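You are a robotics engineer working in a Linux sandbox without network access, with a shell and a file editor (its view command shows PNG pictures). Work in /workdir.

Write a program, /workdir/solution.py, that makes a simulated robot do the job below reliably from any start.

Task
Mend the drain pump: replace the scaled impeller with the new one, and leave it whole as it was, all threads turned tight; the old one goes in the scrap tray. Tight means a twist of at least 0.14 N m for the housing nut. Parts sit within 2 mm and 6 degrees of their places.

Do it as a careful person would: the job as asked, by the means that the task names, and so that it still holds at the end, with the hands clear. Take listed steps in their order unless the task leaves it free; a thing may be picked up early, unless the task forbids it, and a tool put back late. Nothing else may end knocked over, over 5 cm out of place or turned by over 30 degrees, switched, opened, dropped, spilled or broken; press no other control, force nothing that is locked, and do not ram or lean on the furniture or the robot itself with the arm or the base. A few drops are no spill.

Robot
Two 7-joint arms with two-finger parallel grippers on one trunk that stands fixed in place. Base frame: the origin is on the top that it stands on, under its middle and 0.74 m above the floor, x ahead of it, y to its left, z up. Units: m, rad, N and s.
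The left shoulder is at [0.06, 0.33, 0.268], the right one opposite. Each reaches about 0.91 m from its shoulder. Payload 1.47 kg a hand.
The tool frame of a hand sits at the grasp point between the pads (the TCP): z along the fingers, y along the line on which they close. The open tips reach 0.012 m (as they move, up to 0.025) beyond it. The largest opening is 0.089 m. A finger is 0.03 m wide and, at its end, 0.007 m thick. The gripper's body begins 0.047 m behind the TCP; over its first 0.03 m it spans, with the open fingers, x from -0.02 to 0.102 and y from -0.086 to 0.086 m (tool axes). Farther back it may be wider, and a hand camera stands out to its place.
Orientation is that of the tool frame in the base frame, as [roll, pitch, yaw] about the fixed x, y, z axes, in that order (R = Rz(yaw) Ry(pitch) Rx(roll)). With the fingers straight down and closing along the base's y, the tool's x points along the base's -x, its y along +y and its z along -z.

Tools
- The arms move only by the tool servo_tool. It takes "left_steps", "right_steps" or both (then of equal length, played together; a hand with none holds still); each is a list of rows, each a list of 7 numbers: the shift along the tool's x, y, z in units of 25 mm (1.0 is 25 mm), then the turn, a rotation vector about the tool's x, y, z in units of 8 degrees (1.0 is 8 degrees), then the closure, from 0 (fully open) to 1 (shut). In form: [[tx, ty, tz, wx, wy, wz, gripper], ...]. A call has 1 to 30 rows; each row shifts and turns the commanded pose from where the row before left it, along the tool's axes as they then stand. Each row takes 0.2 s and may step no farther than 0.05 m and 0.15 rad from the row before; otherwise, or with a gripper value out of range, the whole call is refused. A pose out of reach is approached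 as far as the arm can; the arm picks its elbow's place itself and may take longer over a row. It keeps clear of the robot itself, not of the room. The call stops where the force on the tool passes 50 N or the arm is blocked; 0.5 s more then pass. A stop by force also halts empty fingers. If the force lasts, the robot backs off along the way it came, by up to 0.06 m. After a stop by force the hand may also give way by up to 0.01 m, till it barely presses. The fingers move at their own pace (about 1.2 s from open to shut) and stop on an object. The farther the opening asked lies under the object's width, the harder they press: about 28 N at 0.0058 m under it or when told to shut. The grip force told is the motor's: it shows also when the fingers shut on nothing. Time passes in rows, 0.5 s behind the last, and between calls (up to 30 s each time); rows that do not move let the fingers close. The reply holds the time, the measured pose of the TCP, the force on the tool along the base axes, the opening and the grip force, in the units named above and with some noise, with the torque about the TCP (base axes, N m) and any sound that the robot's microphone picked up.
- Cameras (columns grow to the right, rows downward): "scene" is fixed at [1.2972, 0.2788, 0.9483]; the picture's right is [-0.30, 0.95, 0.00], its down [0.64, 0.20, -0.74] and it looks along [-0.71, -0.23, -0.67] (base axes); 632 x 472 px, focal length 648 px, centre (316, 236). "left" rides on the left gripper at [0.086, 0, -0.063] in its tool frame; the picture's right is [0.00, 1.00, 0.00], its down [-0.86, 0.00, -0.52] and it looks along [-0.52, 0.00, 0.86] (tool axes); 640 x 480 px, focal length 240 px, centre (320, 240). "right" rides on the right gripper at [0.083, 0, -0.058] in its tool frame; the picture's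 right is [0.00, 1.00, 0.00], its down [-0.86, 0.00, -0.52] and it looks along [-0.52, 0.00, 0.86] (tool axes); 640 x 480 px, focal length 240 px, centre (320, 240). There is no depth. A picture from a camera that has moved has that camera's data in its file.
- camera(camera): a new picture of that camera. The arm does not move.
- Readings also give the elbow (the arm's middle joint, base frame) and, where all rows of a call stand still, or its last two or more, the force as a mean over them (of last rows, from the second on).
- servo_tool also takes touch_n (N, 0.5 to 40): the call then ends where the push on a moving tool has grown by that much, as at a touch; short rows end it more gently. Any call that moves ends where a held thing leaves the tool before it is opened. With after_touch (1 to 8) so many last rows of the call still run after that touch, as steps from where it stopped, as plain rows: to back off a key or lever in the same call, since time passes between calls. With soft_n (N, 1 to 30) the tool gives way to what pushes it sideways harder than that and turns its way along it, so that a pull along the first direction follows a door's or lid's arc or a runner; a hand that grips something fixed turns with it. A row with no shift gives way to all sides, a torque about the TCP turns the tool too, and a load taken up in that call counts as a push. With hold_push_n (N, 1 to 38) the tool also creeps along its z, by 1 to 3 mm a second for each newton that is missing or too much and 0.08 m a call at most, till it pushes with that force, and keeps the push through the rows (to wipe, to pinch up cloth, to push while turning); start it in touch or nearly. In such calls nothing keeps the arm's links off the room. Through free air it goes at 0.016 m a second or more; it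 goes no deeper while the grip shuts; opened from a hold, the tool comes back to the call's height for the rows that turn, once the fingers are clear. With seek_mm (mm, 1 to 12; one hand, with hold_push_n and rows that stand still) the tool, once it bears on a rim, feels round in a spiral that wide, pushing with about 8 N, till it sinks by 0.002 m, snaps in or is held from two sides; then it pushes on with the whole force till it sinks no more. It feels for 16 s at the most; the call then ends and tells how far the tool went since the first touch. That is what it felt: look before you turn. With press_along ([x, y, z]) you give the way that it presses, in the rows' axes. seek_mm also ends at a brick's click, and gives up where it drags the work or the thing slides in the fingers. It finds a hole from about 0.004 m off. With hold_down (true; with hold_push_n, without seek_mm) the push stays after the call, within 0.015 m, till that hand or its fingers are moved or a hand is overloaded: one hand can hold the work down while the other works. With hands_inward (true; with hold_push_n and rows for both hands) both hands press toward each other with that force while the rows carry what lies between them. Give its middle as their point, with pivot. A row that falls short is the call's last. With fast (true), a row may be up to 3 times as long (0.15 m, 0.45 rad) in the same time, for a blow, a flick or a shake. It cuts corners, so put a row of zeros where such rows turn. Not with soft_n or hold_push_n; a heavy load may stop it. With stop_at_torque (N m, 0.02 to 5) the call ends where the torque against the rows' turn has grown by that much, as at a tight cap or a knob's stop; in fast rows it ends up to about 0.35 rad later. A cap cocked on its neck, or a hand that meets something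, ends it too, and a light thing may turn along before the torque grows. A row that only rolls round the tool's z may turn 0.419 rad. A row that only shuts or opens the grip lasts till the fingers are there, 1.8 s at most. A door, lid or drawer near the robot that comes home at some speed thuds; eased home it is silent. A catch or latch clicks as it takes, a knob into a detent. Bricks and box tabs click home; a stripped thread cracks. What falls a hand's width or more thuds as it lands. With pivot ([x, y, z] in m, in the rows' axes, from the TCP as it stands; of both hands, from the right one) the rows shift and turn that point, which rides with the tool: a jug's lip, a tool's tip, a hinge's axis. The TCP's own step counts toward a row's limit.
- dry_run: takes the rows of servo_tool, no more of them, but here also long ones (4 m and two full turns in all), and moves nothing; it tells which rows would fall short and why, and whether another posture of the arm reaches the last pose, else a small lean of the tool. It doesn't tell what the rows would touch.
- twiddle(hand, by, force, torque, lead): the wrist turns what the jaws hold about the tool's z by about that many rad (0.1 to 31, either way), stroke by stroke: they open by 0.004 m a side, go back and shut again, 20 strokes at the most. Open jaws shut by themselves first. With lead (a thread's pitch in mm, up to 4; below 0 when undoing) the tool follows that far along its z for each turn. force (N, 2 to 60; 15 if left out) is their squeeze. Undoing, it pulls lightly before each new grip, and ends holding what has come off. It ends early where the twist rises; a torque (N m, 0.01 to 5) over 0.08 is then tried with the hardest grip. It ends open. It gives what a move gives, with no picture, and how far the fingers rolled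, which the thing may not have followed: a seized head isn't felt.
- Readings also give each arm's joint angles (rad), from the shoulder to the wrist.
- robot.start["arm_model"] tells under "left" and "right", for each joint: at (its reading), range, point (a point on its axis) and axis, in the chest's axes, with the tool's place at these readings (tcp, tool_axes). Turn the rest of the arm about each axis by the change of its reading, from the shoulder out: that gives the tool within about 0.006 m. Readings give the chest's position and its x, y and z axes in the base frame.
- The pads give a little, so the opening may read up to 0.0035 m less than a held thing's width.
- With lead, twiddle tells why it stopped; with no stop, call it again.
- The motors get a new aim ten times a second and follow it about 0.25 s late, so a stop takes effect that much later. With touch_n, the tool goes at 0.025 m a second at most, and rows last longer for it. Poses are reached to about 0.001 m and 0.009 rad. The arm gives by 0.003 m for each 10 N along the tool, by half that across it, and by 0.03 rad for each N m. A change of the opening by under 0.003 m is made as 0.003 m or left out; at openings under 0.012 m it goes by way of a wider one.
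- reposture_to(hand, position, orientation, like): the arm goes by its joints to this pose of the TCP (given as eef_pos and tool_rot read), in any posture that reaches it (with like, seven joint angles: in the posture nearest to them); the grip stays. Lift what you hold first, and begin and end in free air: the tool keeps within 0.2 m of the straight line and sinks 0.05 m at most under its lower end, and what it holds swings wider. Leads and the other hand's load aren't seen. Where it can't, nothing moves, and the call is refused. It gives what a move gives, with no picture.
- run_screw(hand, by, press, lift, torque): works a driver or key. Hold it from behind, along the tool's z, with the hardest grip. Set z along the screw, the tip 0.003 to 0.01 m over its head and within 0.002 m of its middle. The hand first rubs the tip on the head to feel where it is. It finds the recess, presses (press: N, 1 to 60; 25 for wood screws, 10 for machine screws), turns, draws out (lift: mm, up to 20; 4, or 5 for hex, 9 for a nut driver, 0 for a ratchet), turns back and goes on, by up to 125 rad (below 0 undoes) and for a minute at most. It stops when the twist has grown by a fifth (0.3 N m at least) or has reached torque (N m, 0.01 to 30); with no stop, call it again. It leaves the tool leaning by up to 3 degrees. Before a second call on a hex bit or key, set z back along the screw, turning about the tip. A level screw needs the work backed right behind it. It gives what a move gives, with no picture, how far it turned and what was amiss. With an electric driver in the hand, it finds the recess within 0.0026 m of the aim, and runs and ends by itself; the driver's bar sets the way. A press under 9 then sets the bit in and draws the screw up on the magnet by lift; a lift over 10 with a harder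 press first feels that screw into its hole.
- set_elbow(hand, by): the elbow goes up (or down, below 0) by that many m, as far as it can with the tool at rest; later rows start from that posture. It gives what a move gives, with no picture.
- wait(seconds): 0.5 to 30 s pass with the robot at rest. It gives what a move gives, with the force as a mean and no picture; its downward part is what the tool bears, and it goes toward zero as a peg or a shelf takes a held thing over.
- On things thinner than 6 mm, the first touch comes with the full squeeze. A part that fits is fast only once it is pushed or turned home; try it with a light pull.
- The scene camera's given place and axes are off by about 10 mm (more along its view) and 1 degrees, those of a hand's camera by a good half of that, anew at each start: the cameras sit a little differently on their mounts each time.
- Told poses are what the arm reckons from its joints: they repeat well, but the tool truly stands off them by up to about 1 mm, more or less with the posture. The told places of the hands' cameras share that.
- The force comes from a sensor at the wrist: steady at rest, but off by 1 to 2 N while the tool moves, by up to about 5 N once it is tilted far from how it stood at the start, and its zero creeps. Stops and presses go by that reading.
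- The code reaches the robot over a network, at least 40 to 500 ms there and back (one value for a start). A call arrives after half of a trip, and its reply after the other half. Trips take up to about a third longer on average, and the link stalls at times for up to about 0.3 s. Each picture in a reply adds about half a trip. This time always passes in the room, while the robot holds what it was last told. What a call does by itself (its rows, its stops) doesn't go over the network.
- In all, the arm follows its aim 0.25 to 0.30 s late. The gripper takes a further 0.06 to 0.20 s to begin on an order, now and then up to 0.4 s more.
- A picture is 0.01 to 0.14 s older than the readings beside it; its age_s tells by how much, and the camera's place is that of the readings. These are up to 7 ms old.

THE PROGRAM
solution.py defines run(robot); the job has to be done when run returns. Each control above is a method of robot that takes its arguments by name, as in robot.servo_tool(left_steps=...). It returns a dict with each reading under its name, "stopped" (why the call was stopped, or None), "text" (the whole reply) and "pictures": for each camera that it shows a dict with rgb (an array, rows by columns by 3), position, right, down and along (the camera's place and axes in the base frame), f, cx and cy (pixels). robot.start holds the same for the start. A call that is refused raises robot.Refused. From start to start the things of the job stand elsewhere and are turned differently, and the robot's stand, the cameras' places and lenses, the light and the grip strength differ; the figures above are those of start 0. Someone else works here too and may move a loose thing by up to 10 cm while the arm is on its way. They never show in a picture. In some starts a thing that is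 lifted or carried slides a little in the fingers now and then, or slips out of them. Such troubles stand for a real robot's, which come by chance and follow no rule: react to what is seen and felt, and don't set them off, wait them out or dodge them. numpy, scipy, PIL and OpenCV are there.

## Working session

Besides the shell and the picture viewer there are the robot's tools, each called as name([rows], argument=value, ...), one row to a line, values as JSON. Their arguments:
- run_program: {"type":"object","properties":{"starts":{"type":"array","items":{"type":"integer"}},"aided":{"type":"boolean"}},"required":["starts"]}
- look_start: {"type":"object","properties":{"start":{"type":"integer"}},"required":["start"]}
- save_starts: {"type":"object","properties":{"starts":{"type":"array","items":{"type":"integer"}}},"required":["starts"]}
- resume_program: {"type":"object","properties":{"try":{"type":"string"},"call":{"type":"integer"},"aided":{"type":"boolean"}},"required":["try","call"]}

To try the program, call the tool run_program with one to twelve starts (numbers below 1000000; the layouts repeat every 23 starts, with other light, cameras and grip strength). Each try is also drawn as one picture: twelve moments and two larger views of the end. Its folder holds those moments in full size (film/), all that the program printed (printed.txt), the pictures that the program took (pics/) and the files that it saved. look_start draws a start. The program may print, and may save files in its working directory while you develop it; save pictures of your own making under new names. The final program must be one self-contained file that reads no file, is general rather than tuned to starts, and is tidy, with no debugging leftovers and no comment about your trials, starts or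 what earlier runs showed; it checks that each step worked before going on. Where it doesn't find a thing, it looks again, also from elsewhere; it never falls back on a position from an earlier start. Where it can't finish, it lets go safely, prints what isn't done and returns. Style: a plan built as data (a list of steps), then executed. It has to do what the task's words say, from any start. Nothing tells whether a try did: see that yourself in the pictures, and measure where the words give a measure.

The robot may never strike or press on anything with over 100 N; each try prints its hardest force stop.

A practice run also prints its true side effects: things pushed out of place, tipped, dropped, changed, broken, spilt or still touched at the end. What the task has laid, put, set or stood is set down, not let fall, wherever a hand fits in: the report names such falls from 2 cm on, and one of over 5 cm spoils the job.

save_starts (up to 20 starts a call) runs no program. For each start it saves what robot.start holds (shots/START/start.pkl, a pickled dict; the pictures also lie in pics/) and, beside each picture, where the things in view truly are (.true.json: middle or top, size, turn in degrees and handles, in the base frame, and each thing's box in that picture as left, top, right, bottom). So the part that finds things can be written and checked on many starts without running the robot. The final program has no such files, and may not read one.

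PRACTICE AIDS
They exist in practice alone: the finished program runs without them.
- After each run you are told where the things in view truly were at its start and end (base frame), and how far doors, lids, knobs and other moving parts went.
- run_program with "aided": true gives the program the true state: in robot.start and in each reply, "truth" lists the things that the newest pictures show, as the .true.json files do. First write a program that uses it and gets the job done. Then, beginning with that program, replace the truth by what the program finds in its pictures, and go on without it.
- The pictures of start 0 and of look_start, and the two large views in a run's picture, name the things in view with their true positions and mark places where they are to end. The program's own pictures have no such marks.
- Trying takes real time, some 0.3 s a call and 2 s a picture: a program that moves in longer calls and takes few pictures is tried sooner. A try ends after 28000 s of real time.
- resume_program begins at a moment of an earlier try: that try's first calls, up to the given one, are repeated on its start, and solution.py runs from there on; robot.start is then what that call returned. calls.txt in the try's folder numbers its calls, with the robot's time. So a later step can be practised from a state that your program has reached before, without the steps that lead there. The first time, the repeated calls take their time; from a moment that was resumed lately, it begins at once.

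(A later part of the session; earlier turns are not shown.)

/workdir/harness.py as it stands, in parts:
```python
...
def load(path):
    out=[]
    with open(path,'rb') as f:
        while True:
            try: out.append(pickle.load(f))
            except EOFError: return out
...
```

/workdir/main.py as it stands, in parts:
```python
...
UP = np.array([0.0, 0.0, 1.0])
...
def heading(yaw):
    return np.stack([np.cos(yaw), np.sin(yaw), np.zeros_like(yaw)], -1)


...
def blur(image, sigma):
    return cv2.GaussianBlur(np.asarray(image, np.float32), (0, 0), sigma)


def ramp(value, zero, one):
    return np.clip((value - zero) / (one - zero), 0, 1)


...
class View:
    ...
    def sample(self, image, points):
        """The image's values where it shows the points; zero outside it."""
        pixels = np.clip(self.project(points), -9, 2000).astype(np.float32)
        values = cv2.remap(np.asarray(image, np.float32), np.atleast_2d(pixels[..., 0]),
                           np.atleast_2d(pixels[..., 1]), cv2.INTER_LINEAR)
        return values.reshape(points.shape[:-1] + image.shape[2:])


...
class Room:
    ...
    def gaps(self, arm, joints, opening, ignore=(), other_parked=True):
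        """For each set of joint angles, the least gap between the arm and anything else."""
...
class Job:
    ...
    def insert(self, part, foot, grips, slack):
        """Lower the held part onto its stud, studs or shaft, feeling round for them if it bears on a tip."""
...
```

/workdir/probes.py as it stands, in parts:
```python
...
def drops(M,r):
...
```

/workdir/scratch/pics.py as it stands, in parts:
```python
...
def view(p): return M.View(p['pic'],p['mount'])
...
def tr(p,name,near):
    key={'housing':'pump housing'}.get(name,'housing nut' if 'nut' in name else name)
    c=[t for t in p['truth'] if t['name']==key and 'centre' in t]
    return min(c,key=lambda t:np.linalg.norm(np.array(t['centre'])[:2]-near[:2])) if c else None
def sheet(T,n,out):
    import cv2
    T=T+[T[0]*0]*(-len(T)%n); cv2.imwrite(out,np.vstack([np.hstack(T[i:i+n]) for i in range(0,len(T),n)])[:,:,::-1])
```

View /workdir/scratch/c.png

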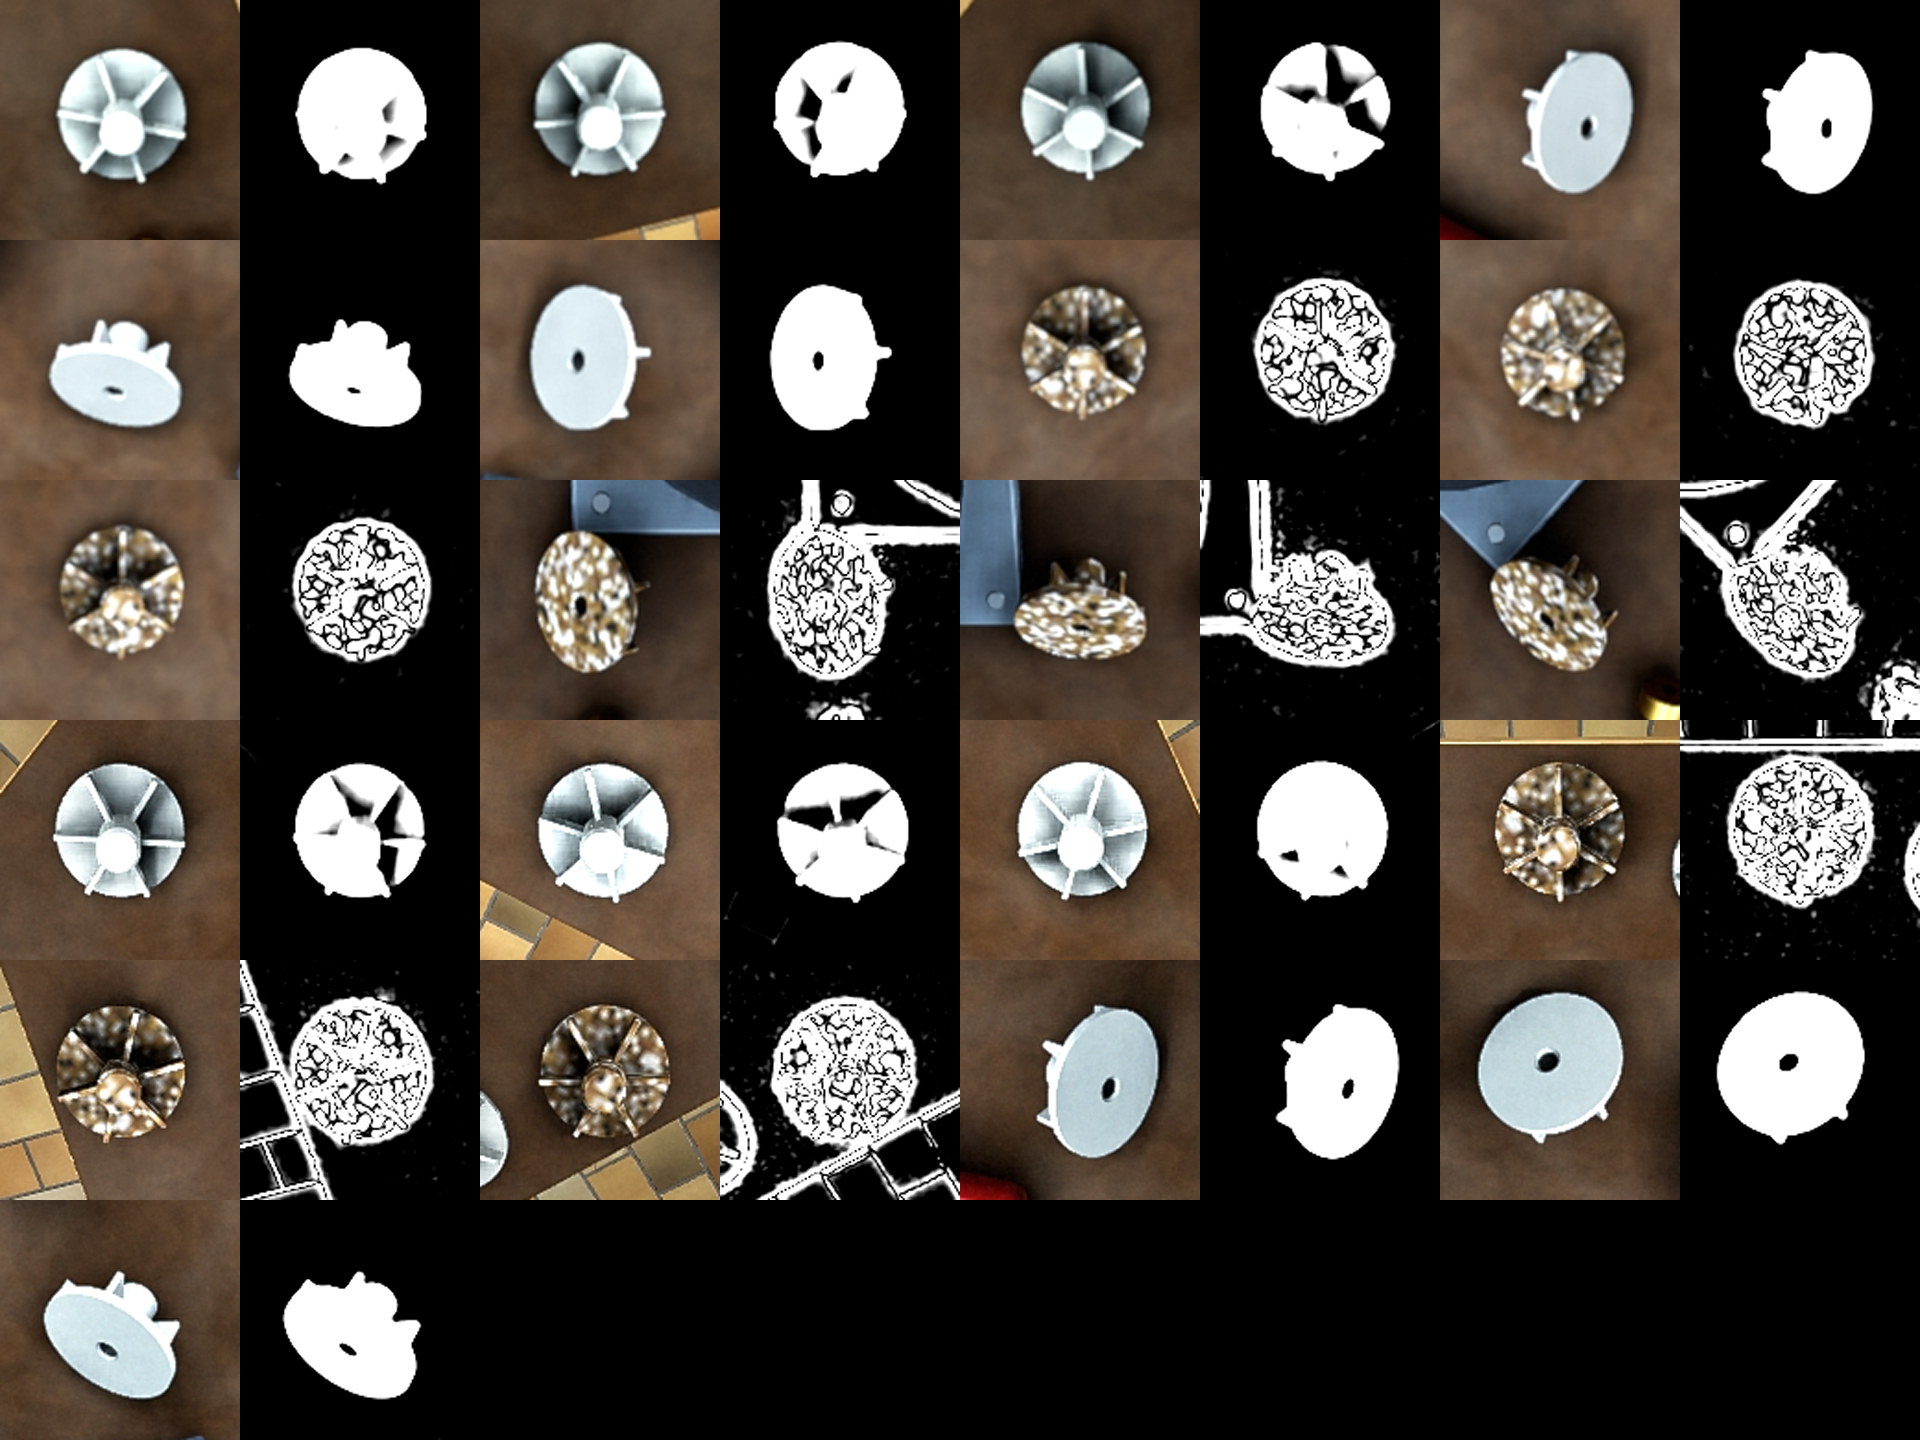

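View /workdir/scratch/c2.png

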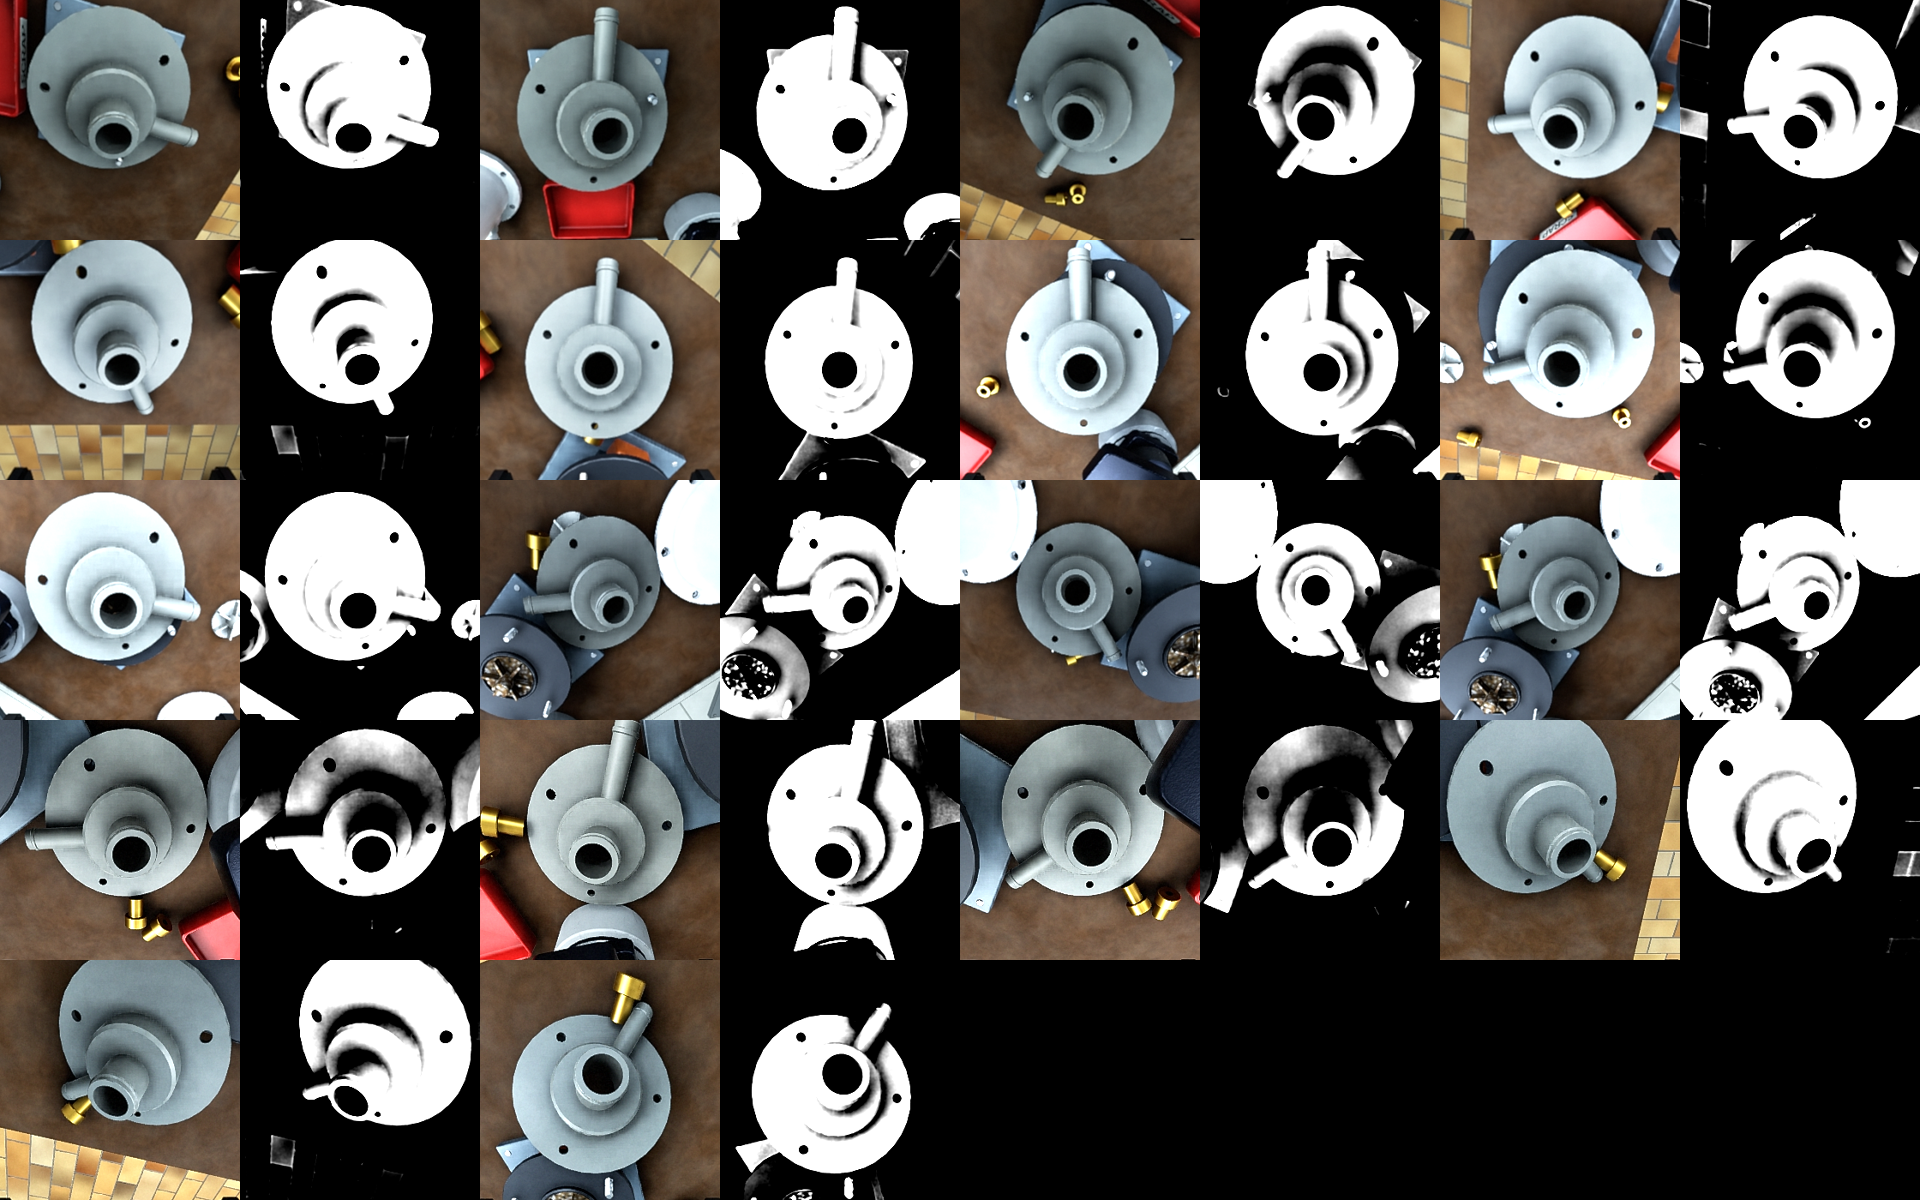

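```bash
cd /workdir; cat > scratch/fit0.py <<'E'
import sys; sys.path.insert(0,'/workdir/scratch')
from pics import *
from main import *
import cv2,pickle,time,itertools
np.set_printoptions(precision=1,suppress=True,linewidth=200)
A=pickle.load(open('/workdir/scratch/drops.pkl','rb'))
SH={'nut':dict(drums=((0.007,0,0.019),(0.011,0.019,0.029)),bores=((0.0027,0,-1),(0.0027,0.029,1)),rests=(0,79,180),h=0.029,size=0.018),
 'impeller':dict(drums=((0.024,0,0.004),(0.017,0.004,0.013),(0.0075,0.013,0.026)),bores=((0.003,0,-1),),rests=(0,136),h=0.026,size=0.027),
 'housing':dict(drums=((0.063,0,0.005),(0.034,0.005,0.023),(0.016,0.023,0.05)),bores=((0.0115,0.05,1),),rests=(0,20),h=0.05,size=0.068)}
def corner_gap(out,over): return np.hypot(np.maximum(out,0),np.maximum(over,0))+np.minimum(np.maximum(out,over),0)
def ray_gap(eyes,rays,foot,axis,drums):
    rel=eyes-foot; start,rate,ahead,far=rel@axis,rays@axis+1e-9,(rel*rays).sum(-1),(rel*rel).sum(-1)
    nearest=(start*rate-ahead)/(1.0001-rate**2); level=start+nearest*rate; gaps=[]
    for radius,bottom,top in drums:
        for along in (level,np.clip(level,bottom,top)):
            t=(along-start)/rate
            out=np.sqrt(np.maximum(far+2*t*ahead+t*t-along**2,0))-radius
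            gaps.append(np.maximum(out,np.maximum(along-top,bottom-along)) if along is level else out+np.where((level>bottom)&(level<top),1,0))
    return np.min(gaps,0)
def feature(v,name):
    log=np.log(blur(v.rgb,0.8)+3); red,yellow=log[...,0]-log[...,1],log[...,1]-log[...,2]
    if 'nut' in name:
        u=np.median((yellow-red)[v.table]) if v.table.any() else 0
        return ramp(yellow-red-u,0.1,0.3)*ramp(yellow,0.05,0.2)*ramp(v.light,-1.6,-1.0)
    if 'scaled' in name:
        return ramp(np.sqrt(np.maximum(cv2.cornerMinEigenVal(v.light.astype(np.float32),7,3),0)),0.015,0.05)
    return v.grey*ramp(v.light,-0.5,0.1)
def lowest(foot,axis,drums): return min(foot[2]+z*axis[2]-r*np.hypot(*axis[:2]) for r,*e in drums for z in e)
def sil(eyes,rays,foot,axis,K,soft):
    s=ramp(ray_gap(eyes,rays,foot,axis,K['drums']),soft,-soft)
    for r,z,side in K['bores']:
        rate=rays@axis; c=foot+z*axis-eyes; hit=rays*((c@axis)/(rate+1e-9))[:,None]-c
        s=s*(1-ramp(np.linalg.norm(hit,axis=1)-r,soft,-soft)*ramp(-side*rate,0.1,0.4))
    return s
def fit(views,name,near,others=()):
    K=SH[name.split()[-1]]; half=K['size']+0.016; n=24; cell=half/n; E=[];R=[];F=[];OK=[]
    for v in views:
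        d=near-v.eye; dist=np.linalg.norm(d); u=np.cross(d,v.told_axes[:,1]); u/=np.linalg.norm(u); w=np.cross(d/dist,u); g=np.arange(-n,n+1)*cell
        P=near+g[:,None,None]*w+g[None,:,None]*-u
        F.append(v.sample(blur(feature(v,name),max(0.3,0.5*cell*v.focal/dist)),P).ravel()); OK.append(v.sample(np.ones(v.light.shape),P).ravel()>0.99)
        r=(P-v.eye).reshape(-1,3); R.append(r/np.linalg.norm(r,axis=1,keepdims=True)); E.append(np.tile(v.eye,(len(r),1)))
    E,R,F,OK=map(np.concatenate,(E,R,F,OK))
    for o in others: OK&=ray_gap(E,R,*o)>0.002
    e,r,f=E[OK],R[OK],F[OK]
    def pose(x): a=x[3:]/np.linalg.norm(x[3:]); return x[:3]-K['h']/2*a,a
    def res(x,soft,st=1):
        foot,a=pose(x); return np.r_[sil(e[::st],r[::st],foot,a,K,soft)-f[::st],3000*min(0,lowest(foot,a,K['drums'])),np.linalg.norm(x[3:])-1]
    fits=[]
    for t in np.radians(K['rests']):
        for az in np.arange(6 if 0.01<t<3.1 else 1)*np.pi/3:
            x=np.r_[near,np.sin(t)*heading(az)+np.cos(t)*UP]
            fits.append(least_squares(res,x,args=(2.5*cell,2),x_scale=[.01]*3+[.5]*3,max_nfev=15,diff_step=None,method='lm' if 0 else 'trf'))
    fits=[least_squares(res,q.x,args=(cell,),x_scale=[.01]*3+[.5]*3,max_nfev=15) for q in sorted(fits,key=lambda q:q.cost)[:3]]
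    b=min(fits,key=lambda q:q.cost); foot,a=pose(b.x); S=sil(E,R,foot,a,K,cell); halo=ramp(ray_gap(E,R,foot,a,K['drums']),0.008,0.007)
    iou=(np.minimum(S,F)*OK).sum()/(np.maximum(S,F*halo)*OK).sum()
    im=np.hstack(list((np.stack([F,S,~OK*0.5],-1)*255).astype(np.uint8).reshape(len(views),2*n+1,2*n+1,3)))
    return b.x[:3],a,iou,lowest(foot,a,K['drums']),im
if __name__=='__main__':
  T=[]; rng=np.random.default_rng(0)
  for (run,tag),ps in itertools.groupby(A,key=lambda p:(p['run'],p['tag'])):
    ps=list(ps); name=tag[5:]
    if not tag.startswith('NEAR') or len(ps)<3 or (len(sys.argv)>1 and sys.argv[1] not in name): continue
    vs=[view(p) for p in ps]; mid=np.mean([v.eye-0.04*heading(np.arctan2(*(-v.told_axes[1::-1,1]))) for v in vs],0)
    t=tr(ps[0],name,mid)
    if not t or t['centre'][2]<0: continue
    c=np.array(t['centre']); near=c+rng.normal(0,0.004,3); others=[]
    if c[2]<0.045 and 'housing' not in name: others.append((ps[0]['pump'][0],UP,((0.063,0.052,0.065),)))
    for o in ps[0]['truth']:
        if o['name']=='housing nut' and o is not t and o['tilt']<5: others.append((np.array(o['centre'])-0.0145*UP,UP,SH['nut']['drums']))
    t0=time.time(); m,a,iou,low,im=fit(vs,name,near,others)
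    print(run[4:],name,'err',(m-c)*1e3,'tilt',round(np.degrees(np.arccos(a[2]))),t['tilt'],'az',round(np.degrees(np.arctan2(a[1],a[0]))),t['yaw'],'iou',round(iou,2),'low',round(low*1e3,1),'t',round(time.time()-t0,1))
    T.append(cv2.resize(im,None,fx=3,fy=3,interpolation=cv2.INTER_NEAREST))
  sheet(T,4,'/workdir/scratch/c.png')
E
OMP_NUM_THREADS=1 python3 scratch/fit0.py
```

```text
start0 first nut err [-0.2  0.1  2.5] tilt 180 180 az -152 -15.0 iou 0.83 low 3.0 t 0.7
start6 first nut err [ 0.5 -1.6  2.6] tilt 72 78 az 127 35.0 iou 0.84 low 1.4 t 0.9
start6 second nut err [-0.2 -0.8 -0.4] tilt 178 180 az -105 -141.0 iou 0.82 low 11.6 t 0.6
start6 third nut err [-0.5 -0.7  3. ] tilt 179 180 az 129 71.0 iou 0.8 low 3.3 t 0.9
start6 housing err [-6.1 -0.4  1.8] tilt 12 13 az -60 84.0 iou 0.92 low 62.7 t 0.6
start6 new impeller err [-0.5 -0.7  2.7] tilt 2 0 az 114 19.0 iou 0.91 low 2.1 t 0.6
start12 first nut err [ 1.1 -0.3 -0.9] tilt 73 71 az 167 79.0 iou 0.81 low 9.2 t 0.7
start12 second nut err [ 0.3 -1.1  2.9] tilt 81 79 az 55 -27.0 iou 0.84 low 2.7 t 0.9
start12 third nut err [0.9 0.3 0.5] tilt 85 79 az 173 72.0 iou 0.82 low -0.1 t 1.0
start12 housing err [-5.7 -1.9  4.2] tilt 15 15 az 29 115.0 iou 0.94 low 3.0 t 0.8
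start12 new impeller err [-0.6 -0.5  1.5] tilt 139 136 az -3 138.0 iou 0.92 low 0.8 t 0.8
start12 scaled impeller err [-1.3 -2.6 14.2] tilt 4 0 az -117 74.0 iou 0.84 low 12.7 t 0.8
start14 first nut err [ 0.1 -0.5  2.9] tilt 179 180 az -128 67.0 iou 0.87 low 3.3 t 0.9
start14 third nut err [-0.7 -1.4  2.1] tilt 75 78 az 89 37.0 iou 0.86 low 1.6 t 1.1
start14 housing err [-3.5  4.2  3.8] tilt 10 10 az -54 32.0 iou 0.92 low 69.6 t 0.8
start16 first nut err [-0.  -0.9  2.6] tilt 75 78 az 39 93.0 iou 0.85 low 2.1 t 1.1
start16 second nut err [13.   0.8 22.1] tilt 64 78 az -165 -11.0 iou 0.58 low 19.4 t 1.1
start17 second nut err [1.  0.7 3.4] tilt 91 78 az -141 -14.0 iou 0.83 low 2.1 t 1.1
start17 housing err [-4.1 -5.1  1.2] tilt 13 15 az -166 137.0 iou 0.86 low 5.0 t 0.8
start17 scaled impeller err [-2.8 -3.9 11.3] tilt 160 136 az 151 -149.0 iou 0.73 low 10.5 t 0.8
start18 first nut err [ 0.1 -1.   2.5] tilt 72 78 az 61 147.0 iou 0.85 low 1.3 t 1.1
start18 third nut err [1.2 0.3 1.9] tilt 83 78 az -158 -30.0 iou 0.76 low 1.6 t 1.1
start18 housing err [-4.9  2.2  1.4] tilt 6 6 az 85 61.0 iou 0.84 low 2.1 t 0.7
start18 new impeller err [0.3 0.2 1.6] tilt 1 0 az -80 -78.0 iou 0.93 low 1.2 t 0.7
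start18 scaled impeller err [-0.1 -2.2 17.9] tilt 7 0 az -137 120.0 iou 0.76 low 14.9 t 0.7
start20 first nut err [0.  0.2 1.6] tilt 83 78 az -98 -5.0 iou 0.87 low 1.3 t 0.9
start20 second nut err [1.  1.8 1.5] tilt 92 78 az -96 -6.0 iou 0.81 low -0.1 t 0.8
start20 third nut err [0.8 0.2 3. ] tilt 90 78 az -102 130.0 iou 0.86 low 1.9 t 1.0
start20 housing err [-2.7  3.5  5.1] tilt 31 32 az -29 45.0 iou 0.91 low 2.0 t 0.8
start20 new impeller err [ 0.2 -1.3  0.7] tilt 138 136 az 36 -3.0 iou 0.93 low -0.0 t 0.7
```

View /workdir/scratch/c.png

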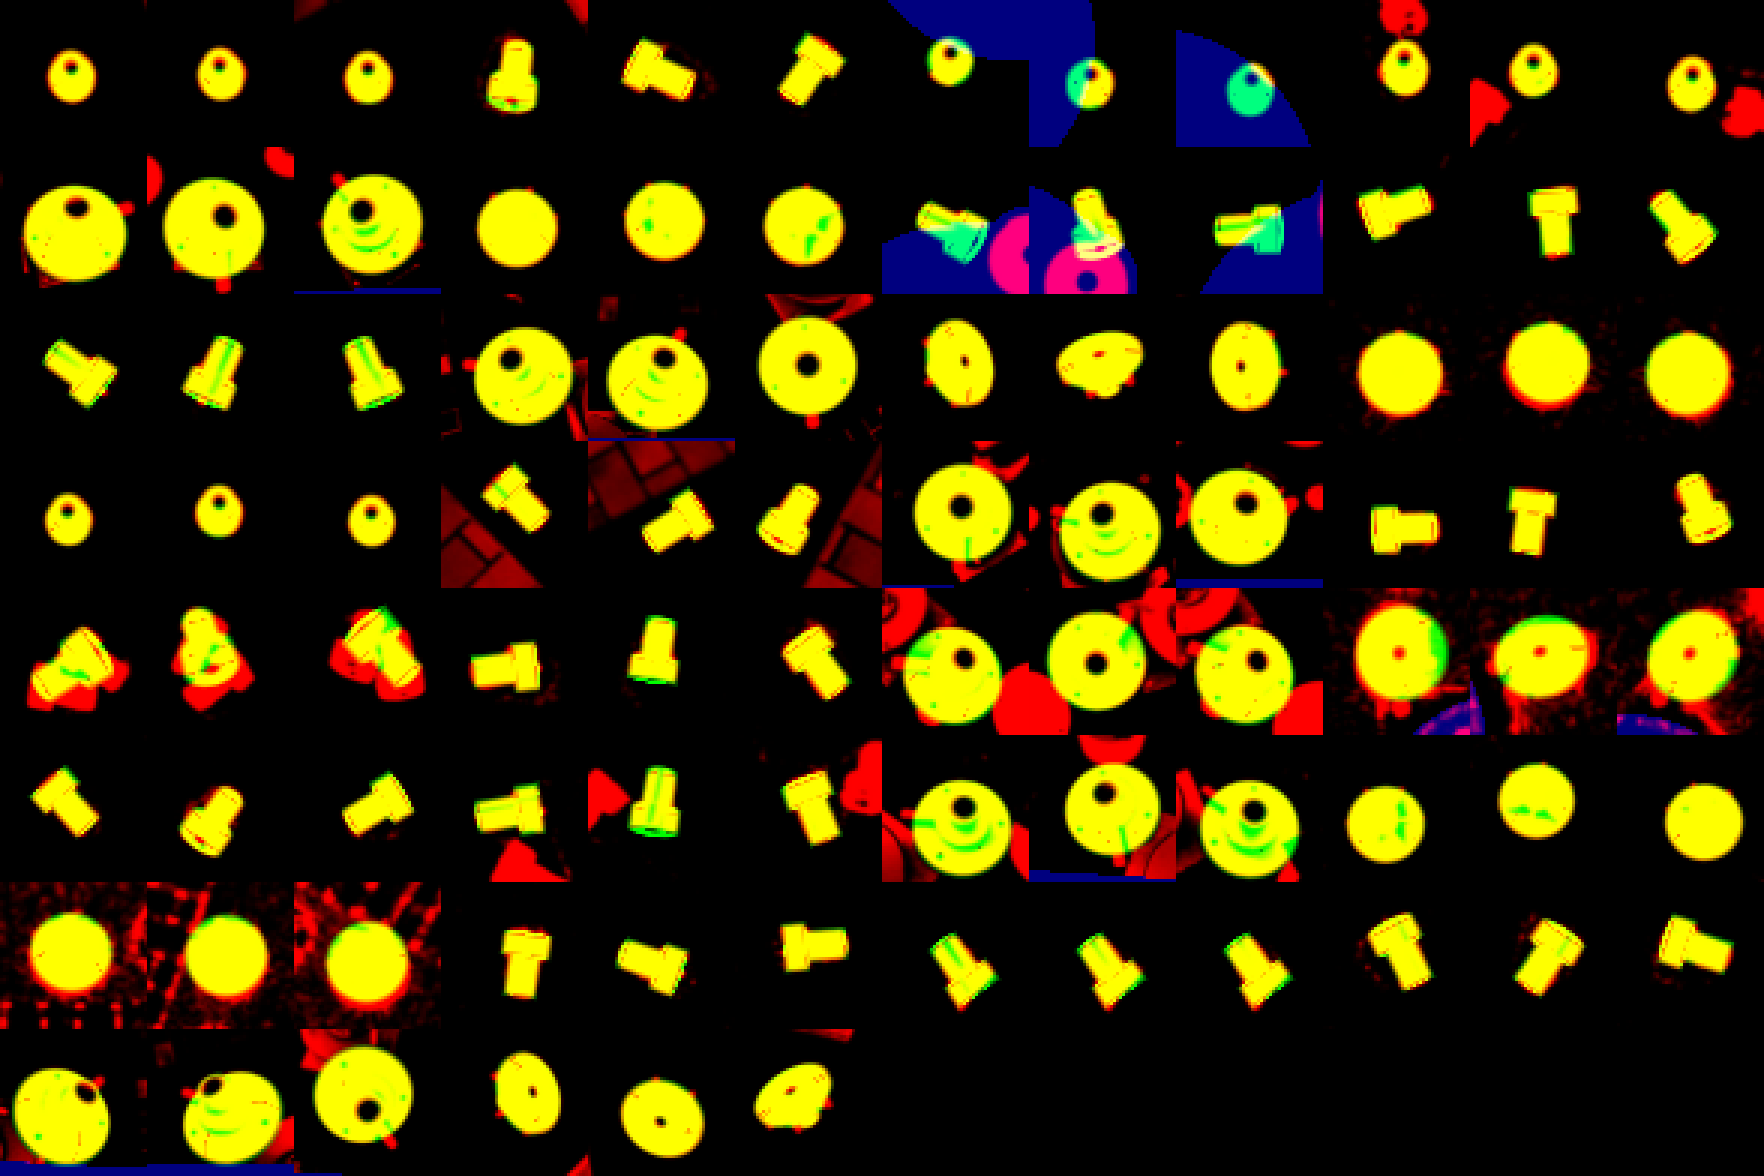

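```bash
cd /workdir; ls; wc -l src/*.py; cat build.sh; cat src/a_parts.py
```

```text
__pycache__
build.sh
devlib.py
harness.py
main.py
pics
probes.py
runs
scratch
shots
solution.py
src
start0
  122 src/a_parts.py
  335 src/b_vision.py
  425 src/c_motion.py
  480 src/d_job.py
 1362 total
#!/bin/sh
cd /workdir && cat src/a_parts.py src/b_vision.py src/c_motion.py $(ls src/d_job.py 2>/dev/null) > main.py && python3 -c "import main"
"""Mend the drain pump: swap its scaled impeller for the new one and scrap the old one.

Both hand cameras survey the table. The arm that stands better to the pump does the work;
the other one passes an impeller across where the first cannot reach. Lengths are in metres
and angles in radians, in the robot's base frame. The steps are listed in PLAN, at the end.
"""
from dataclasses import dataclass, field

import cv2
import numpy as np
from scipy import ndimage
from scipy.optimize import least_squares
from scipy.spatial.transform import Rotation

UP = np.array([0.0, 0.0, 1.0])
YAWS = tuple(np.radians(np.arange(0, 360, 15)))


class Trouble(Exception):
    """A step did not work out; it may be tried again."""


class Refusal(Trouble):
    """The robot would not take a call."""


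# ---------------------------------------------------------------------------- the pump's parts

@dataclass(frozen=True)
class Kind:
    """The shape of a part that stands on its foot and is gripped by a round neck."""
    radius: float
    height: float
    neck: float       # diameter of the neck
    pinch: float      # height of the fingertips above the foot
    opening: float    # opening of the jaws on their way down
    seat: float       # height of the foot in the assembled pump
    guide: float      # height of the tips of the studs or the shaft that lead it there


NUT = Kind(0.011, 0.029, 0.0215, 0.0205, 0.033, 0.065, 0.080)
HOUSING = Kind(0.076, 0.050, 0.0318, 0.031, 0.052, 0.060, 0.080)
IMPELLER = Kind(0.024, 0.026, 0.0148, 0.015, 0.030, 0.060, 0.076)

STUD_CIRCLE = 0.051
STUD_ANGLES = np.radians([180.0, 62.0, -62.0])    # from the outlet
PITCH = 0.001
THREAD_TURN = 12 * np.pi                          # from the thread's start to the seat
TIGHT = 0.14
VANE_HEIGHT = 0.013
TRAY_SIZE = (0.10, 0.12)
TRAY_FLOOR = 0.004


@dataclass(eq=False)
class Thing:
    """Something on the table, with the upright cylinder that it fills."""
    name: str
    foot: np.ndarray
    radius: float
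    height: float
    yaw: float = 0.0


@dataclass(eq=False)
class Part(Thing):
    """A thing that the job moves."""
    kind: Kind = None
    locator: callable = None
    home: np.ndarray = None      # its foot in the assembled pump
    home_yaw: float = 0.0
    grip_yaws: tuple = YAWS      # yaws of the tool, from its own, at which it may be gripped
    place: str = "pump"          # "pump", "table", "hand", "tray" or "lost"
    turned: float = 0.0          # how far a nut stands up its thread, from the seat


@dataclass
class Posture:
    """A pose of the tool with the joint angles that give it."""
    point: np.ndarray
    axes: np.ndarray
    joints: np.ndarray


@dataclass
class Hold:
    """How a part sits in the jaws."""
    part: Part
    offset: np.ndarray           # its foot, in the tool frame
    yaw: float                   # its yaw less the tool's
    tilt: float                  # the tool's tilt at which it is upright


def wrap(angle, period=2 * np.pi):
    return (angle + period / 2) % period - period / 2


def heading(yaw):
    return np.stack([np.cos(yaw), np.sin(yaw), np.zeros_like(yaw)], -1)


def at_height(point, z):
    return np.array([point[0], point[1], z])


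def apart(a, b):
    return float(np.hypot(a[0] - b[0], a[1] - b[1]))


def pointing_down(yaw, tilt=0.0):
    """Tool axes with the fingers down and the camera towards yaw; tilt raises the camera."""
    return Rotation.from_euler("ZYX", [yaw, -tilt, np.pi]).as_matrix()


def yaw_of(axes):
    return float(np.arctan2(axes[1, 0], axes[0, 0]))


def tilt_of(axes):
    return float(np.arcsin(axes[2, 0]))
```

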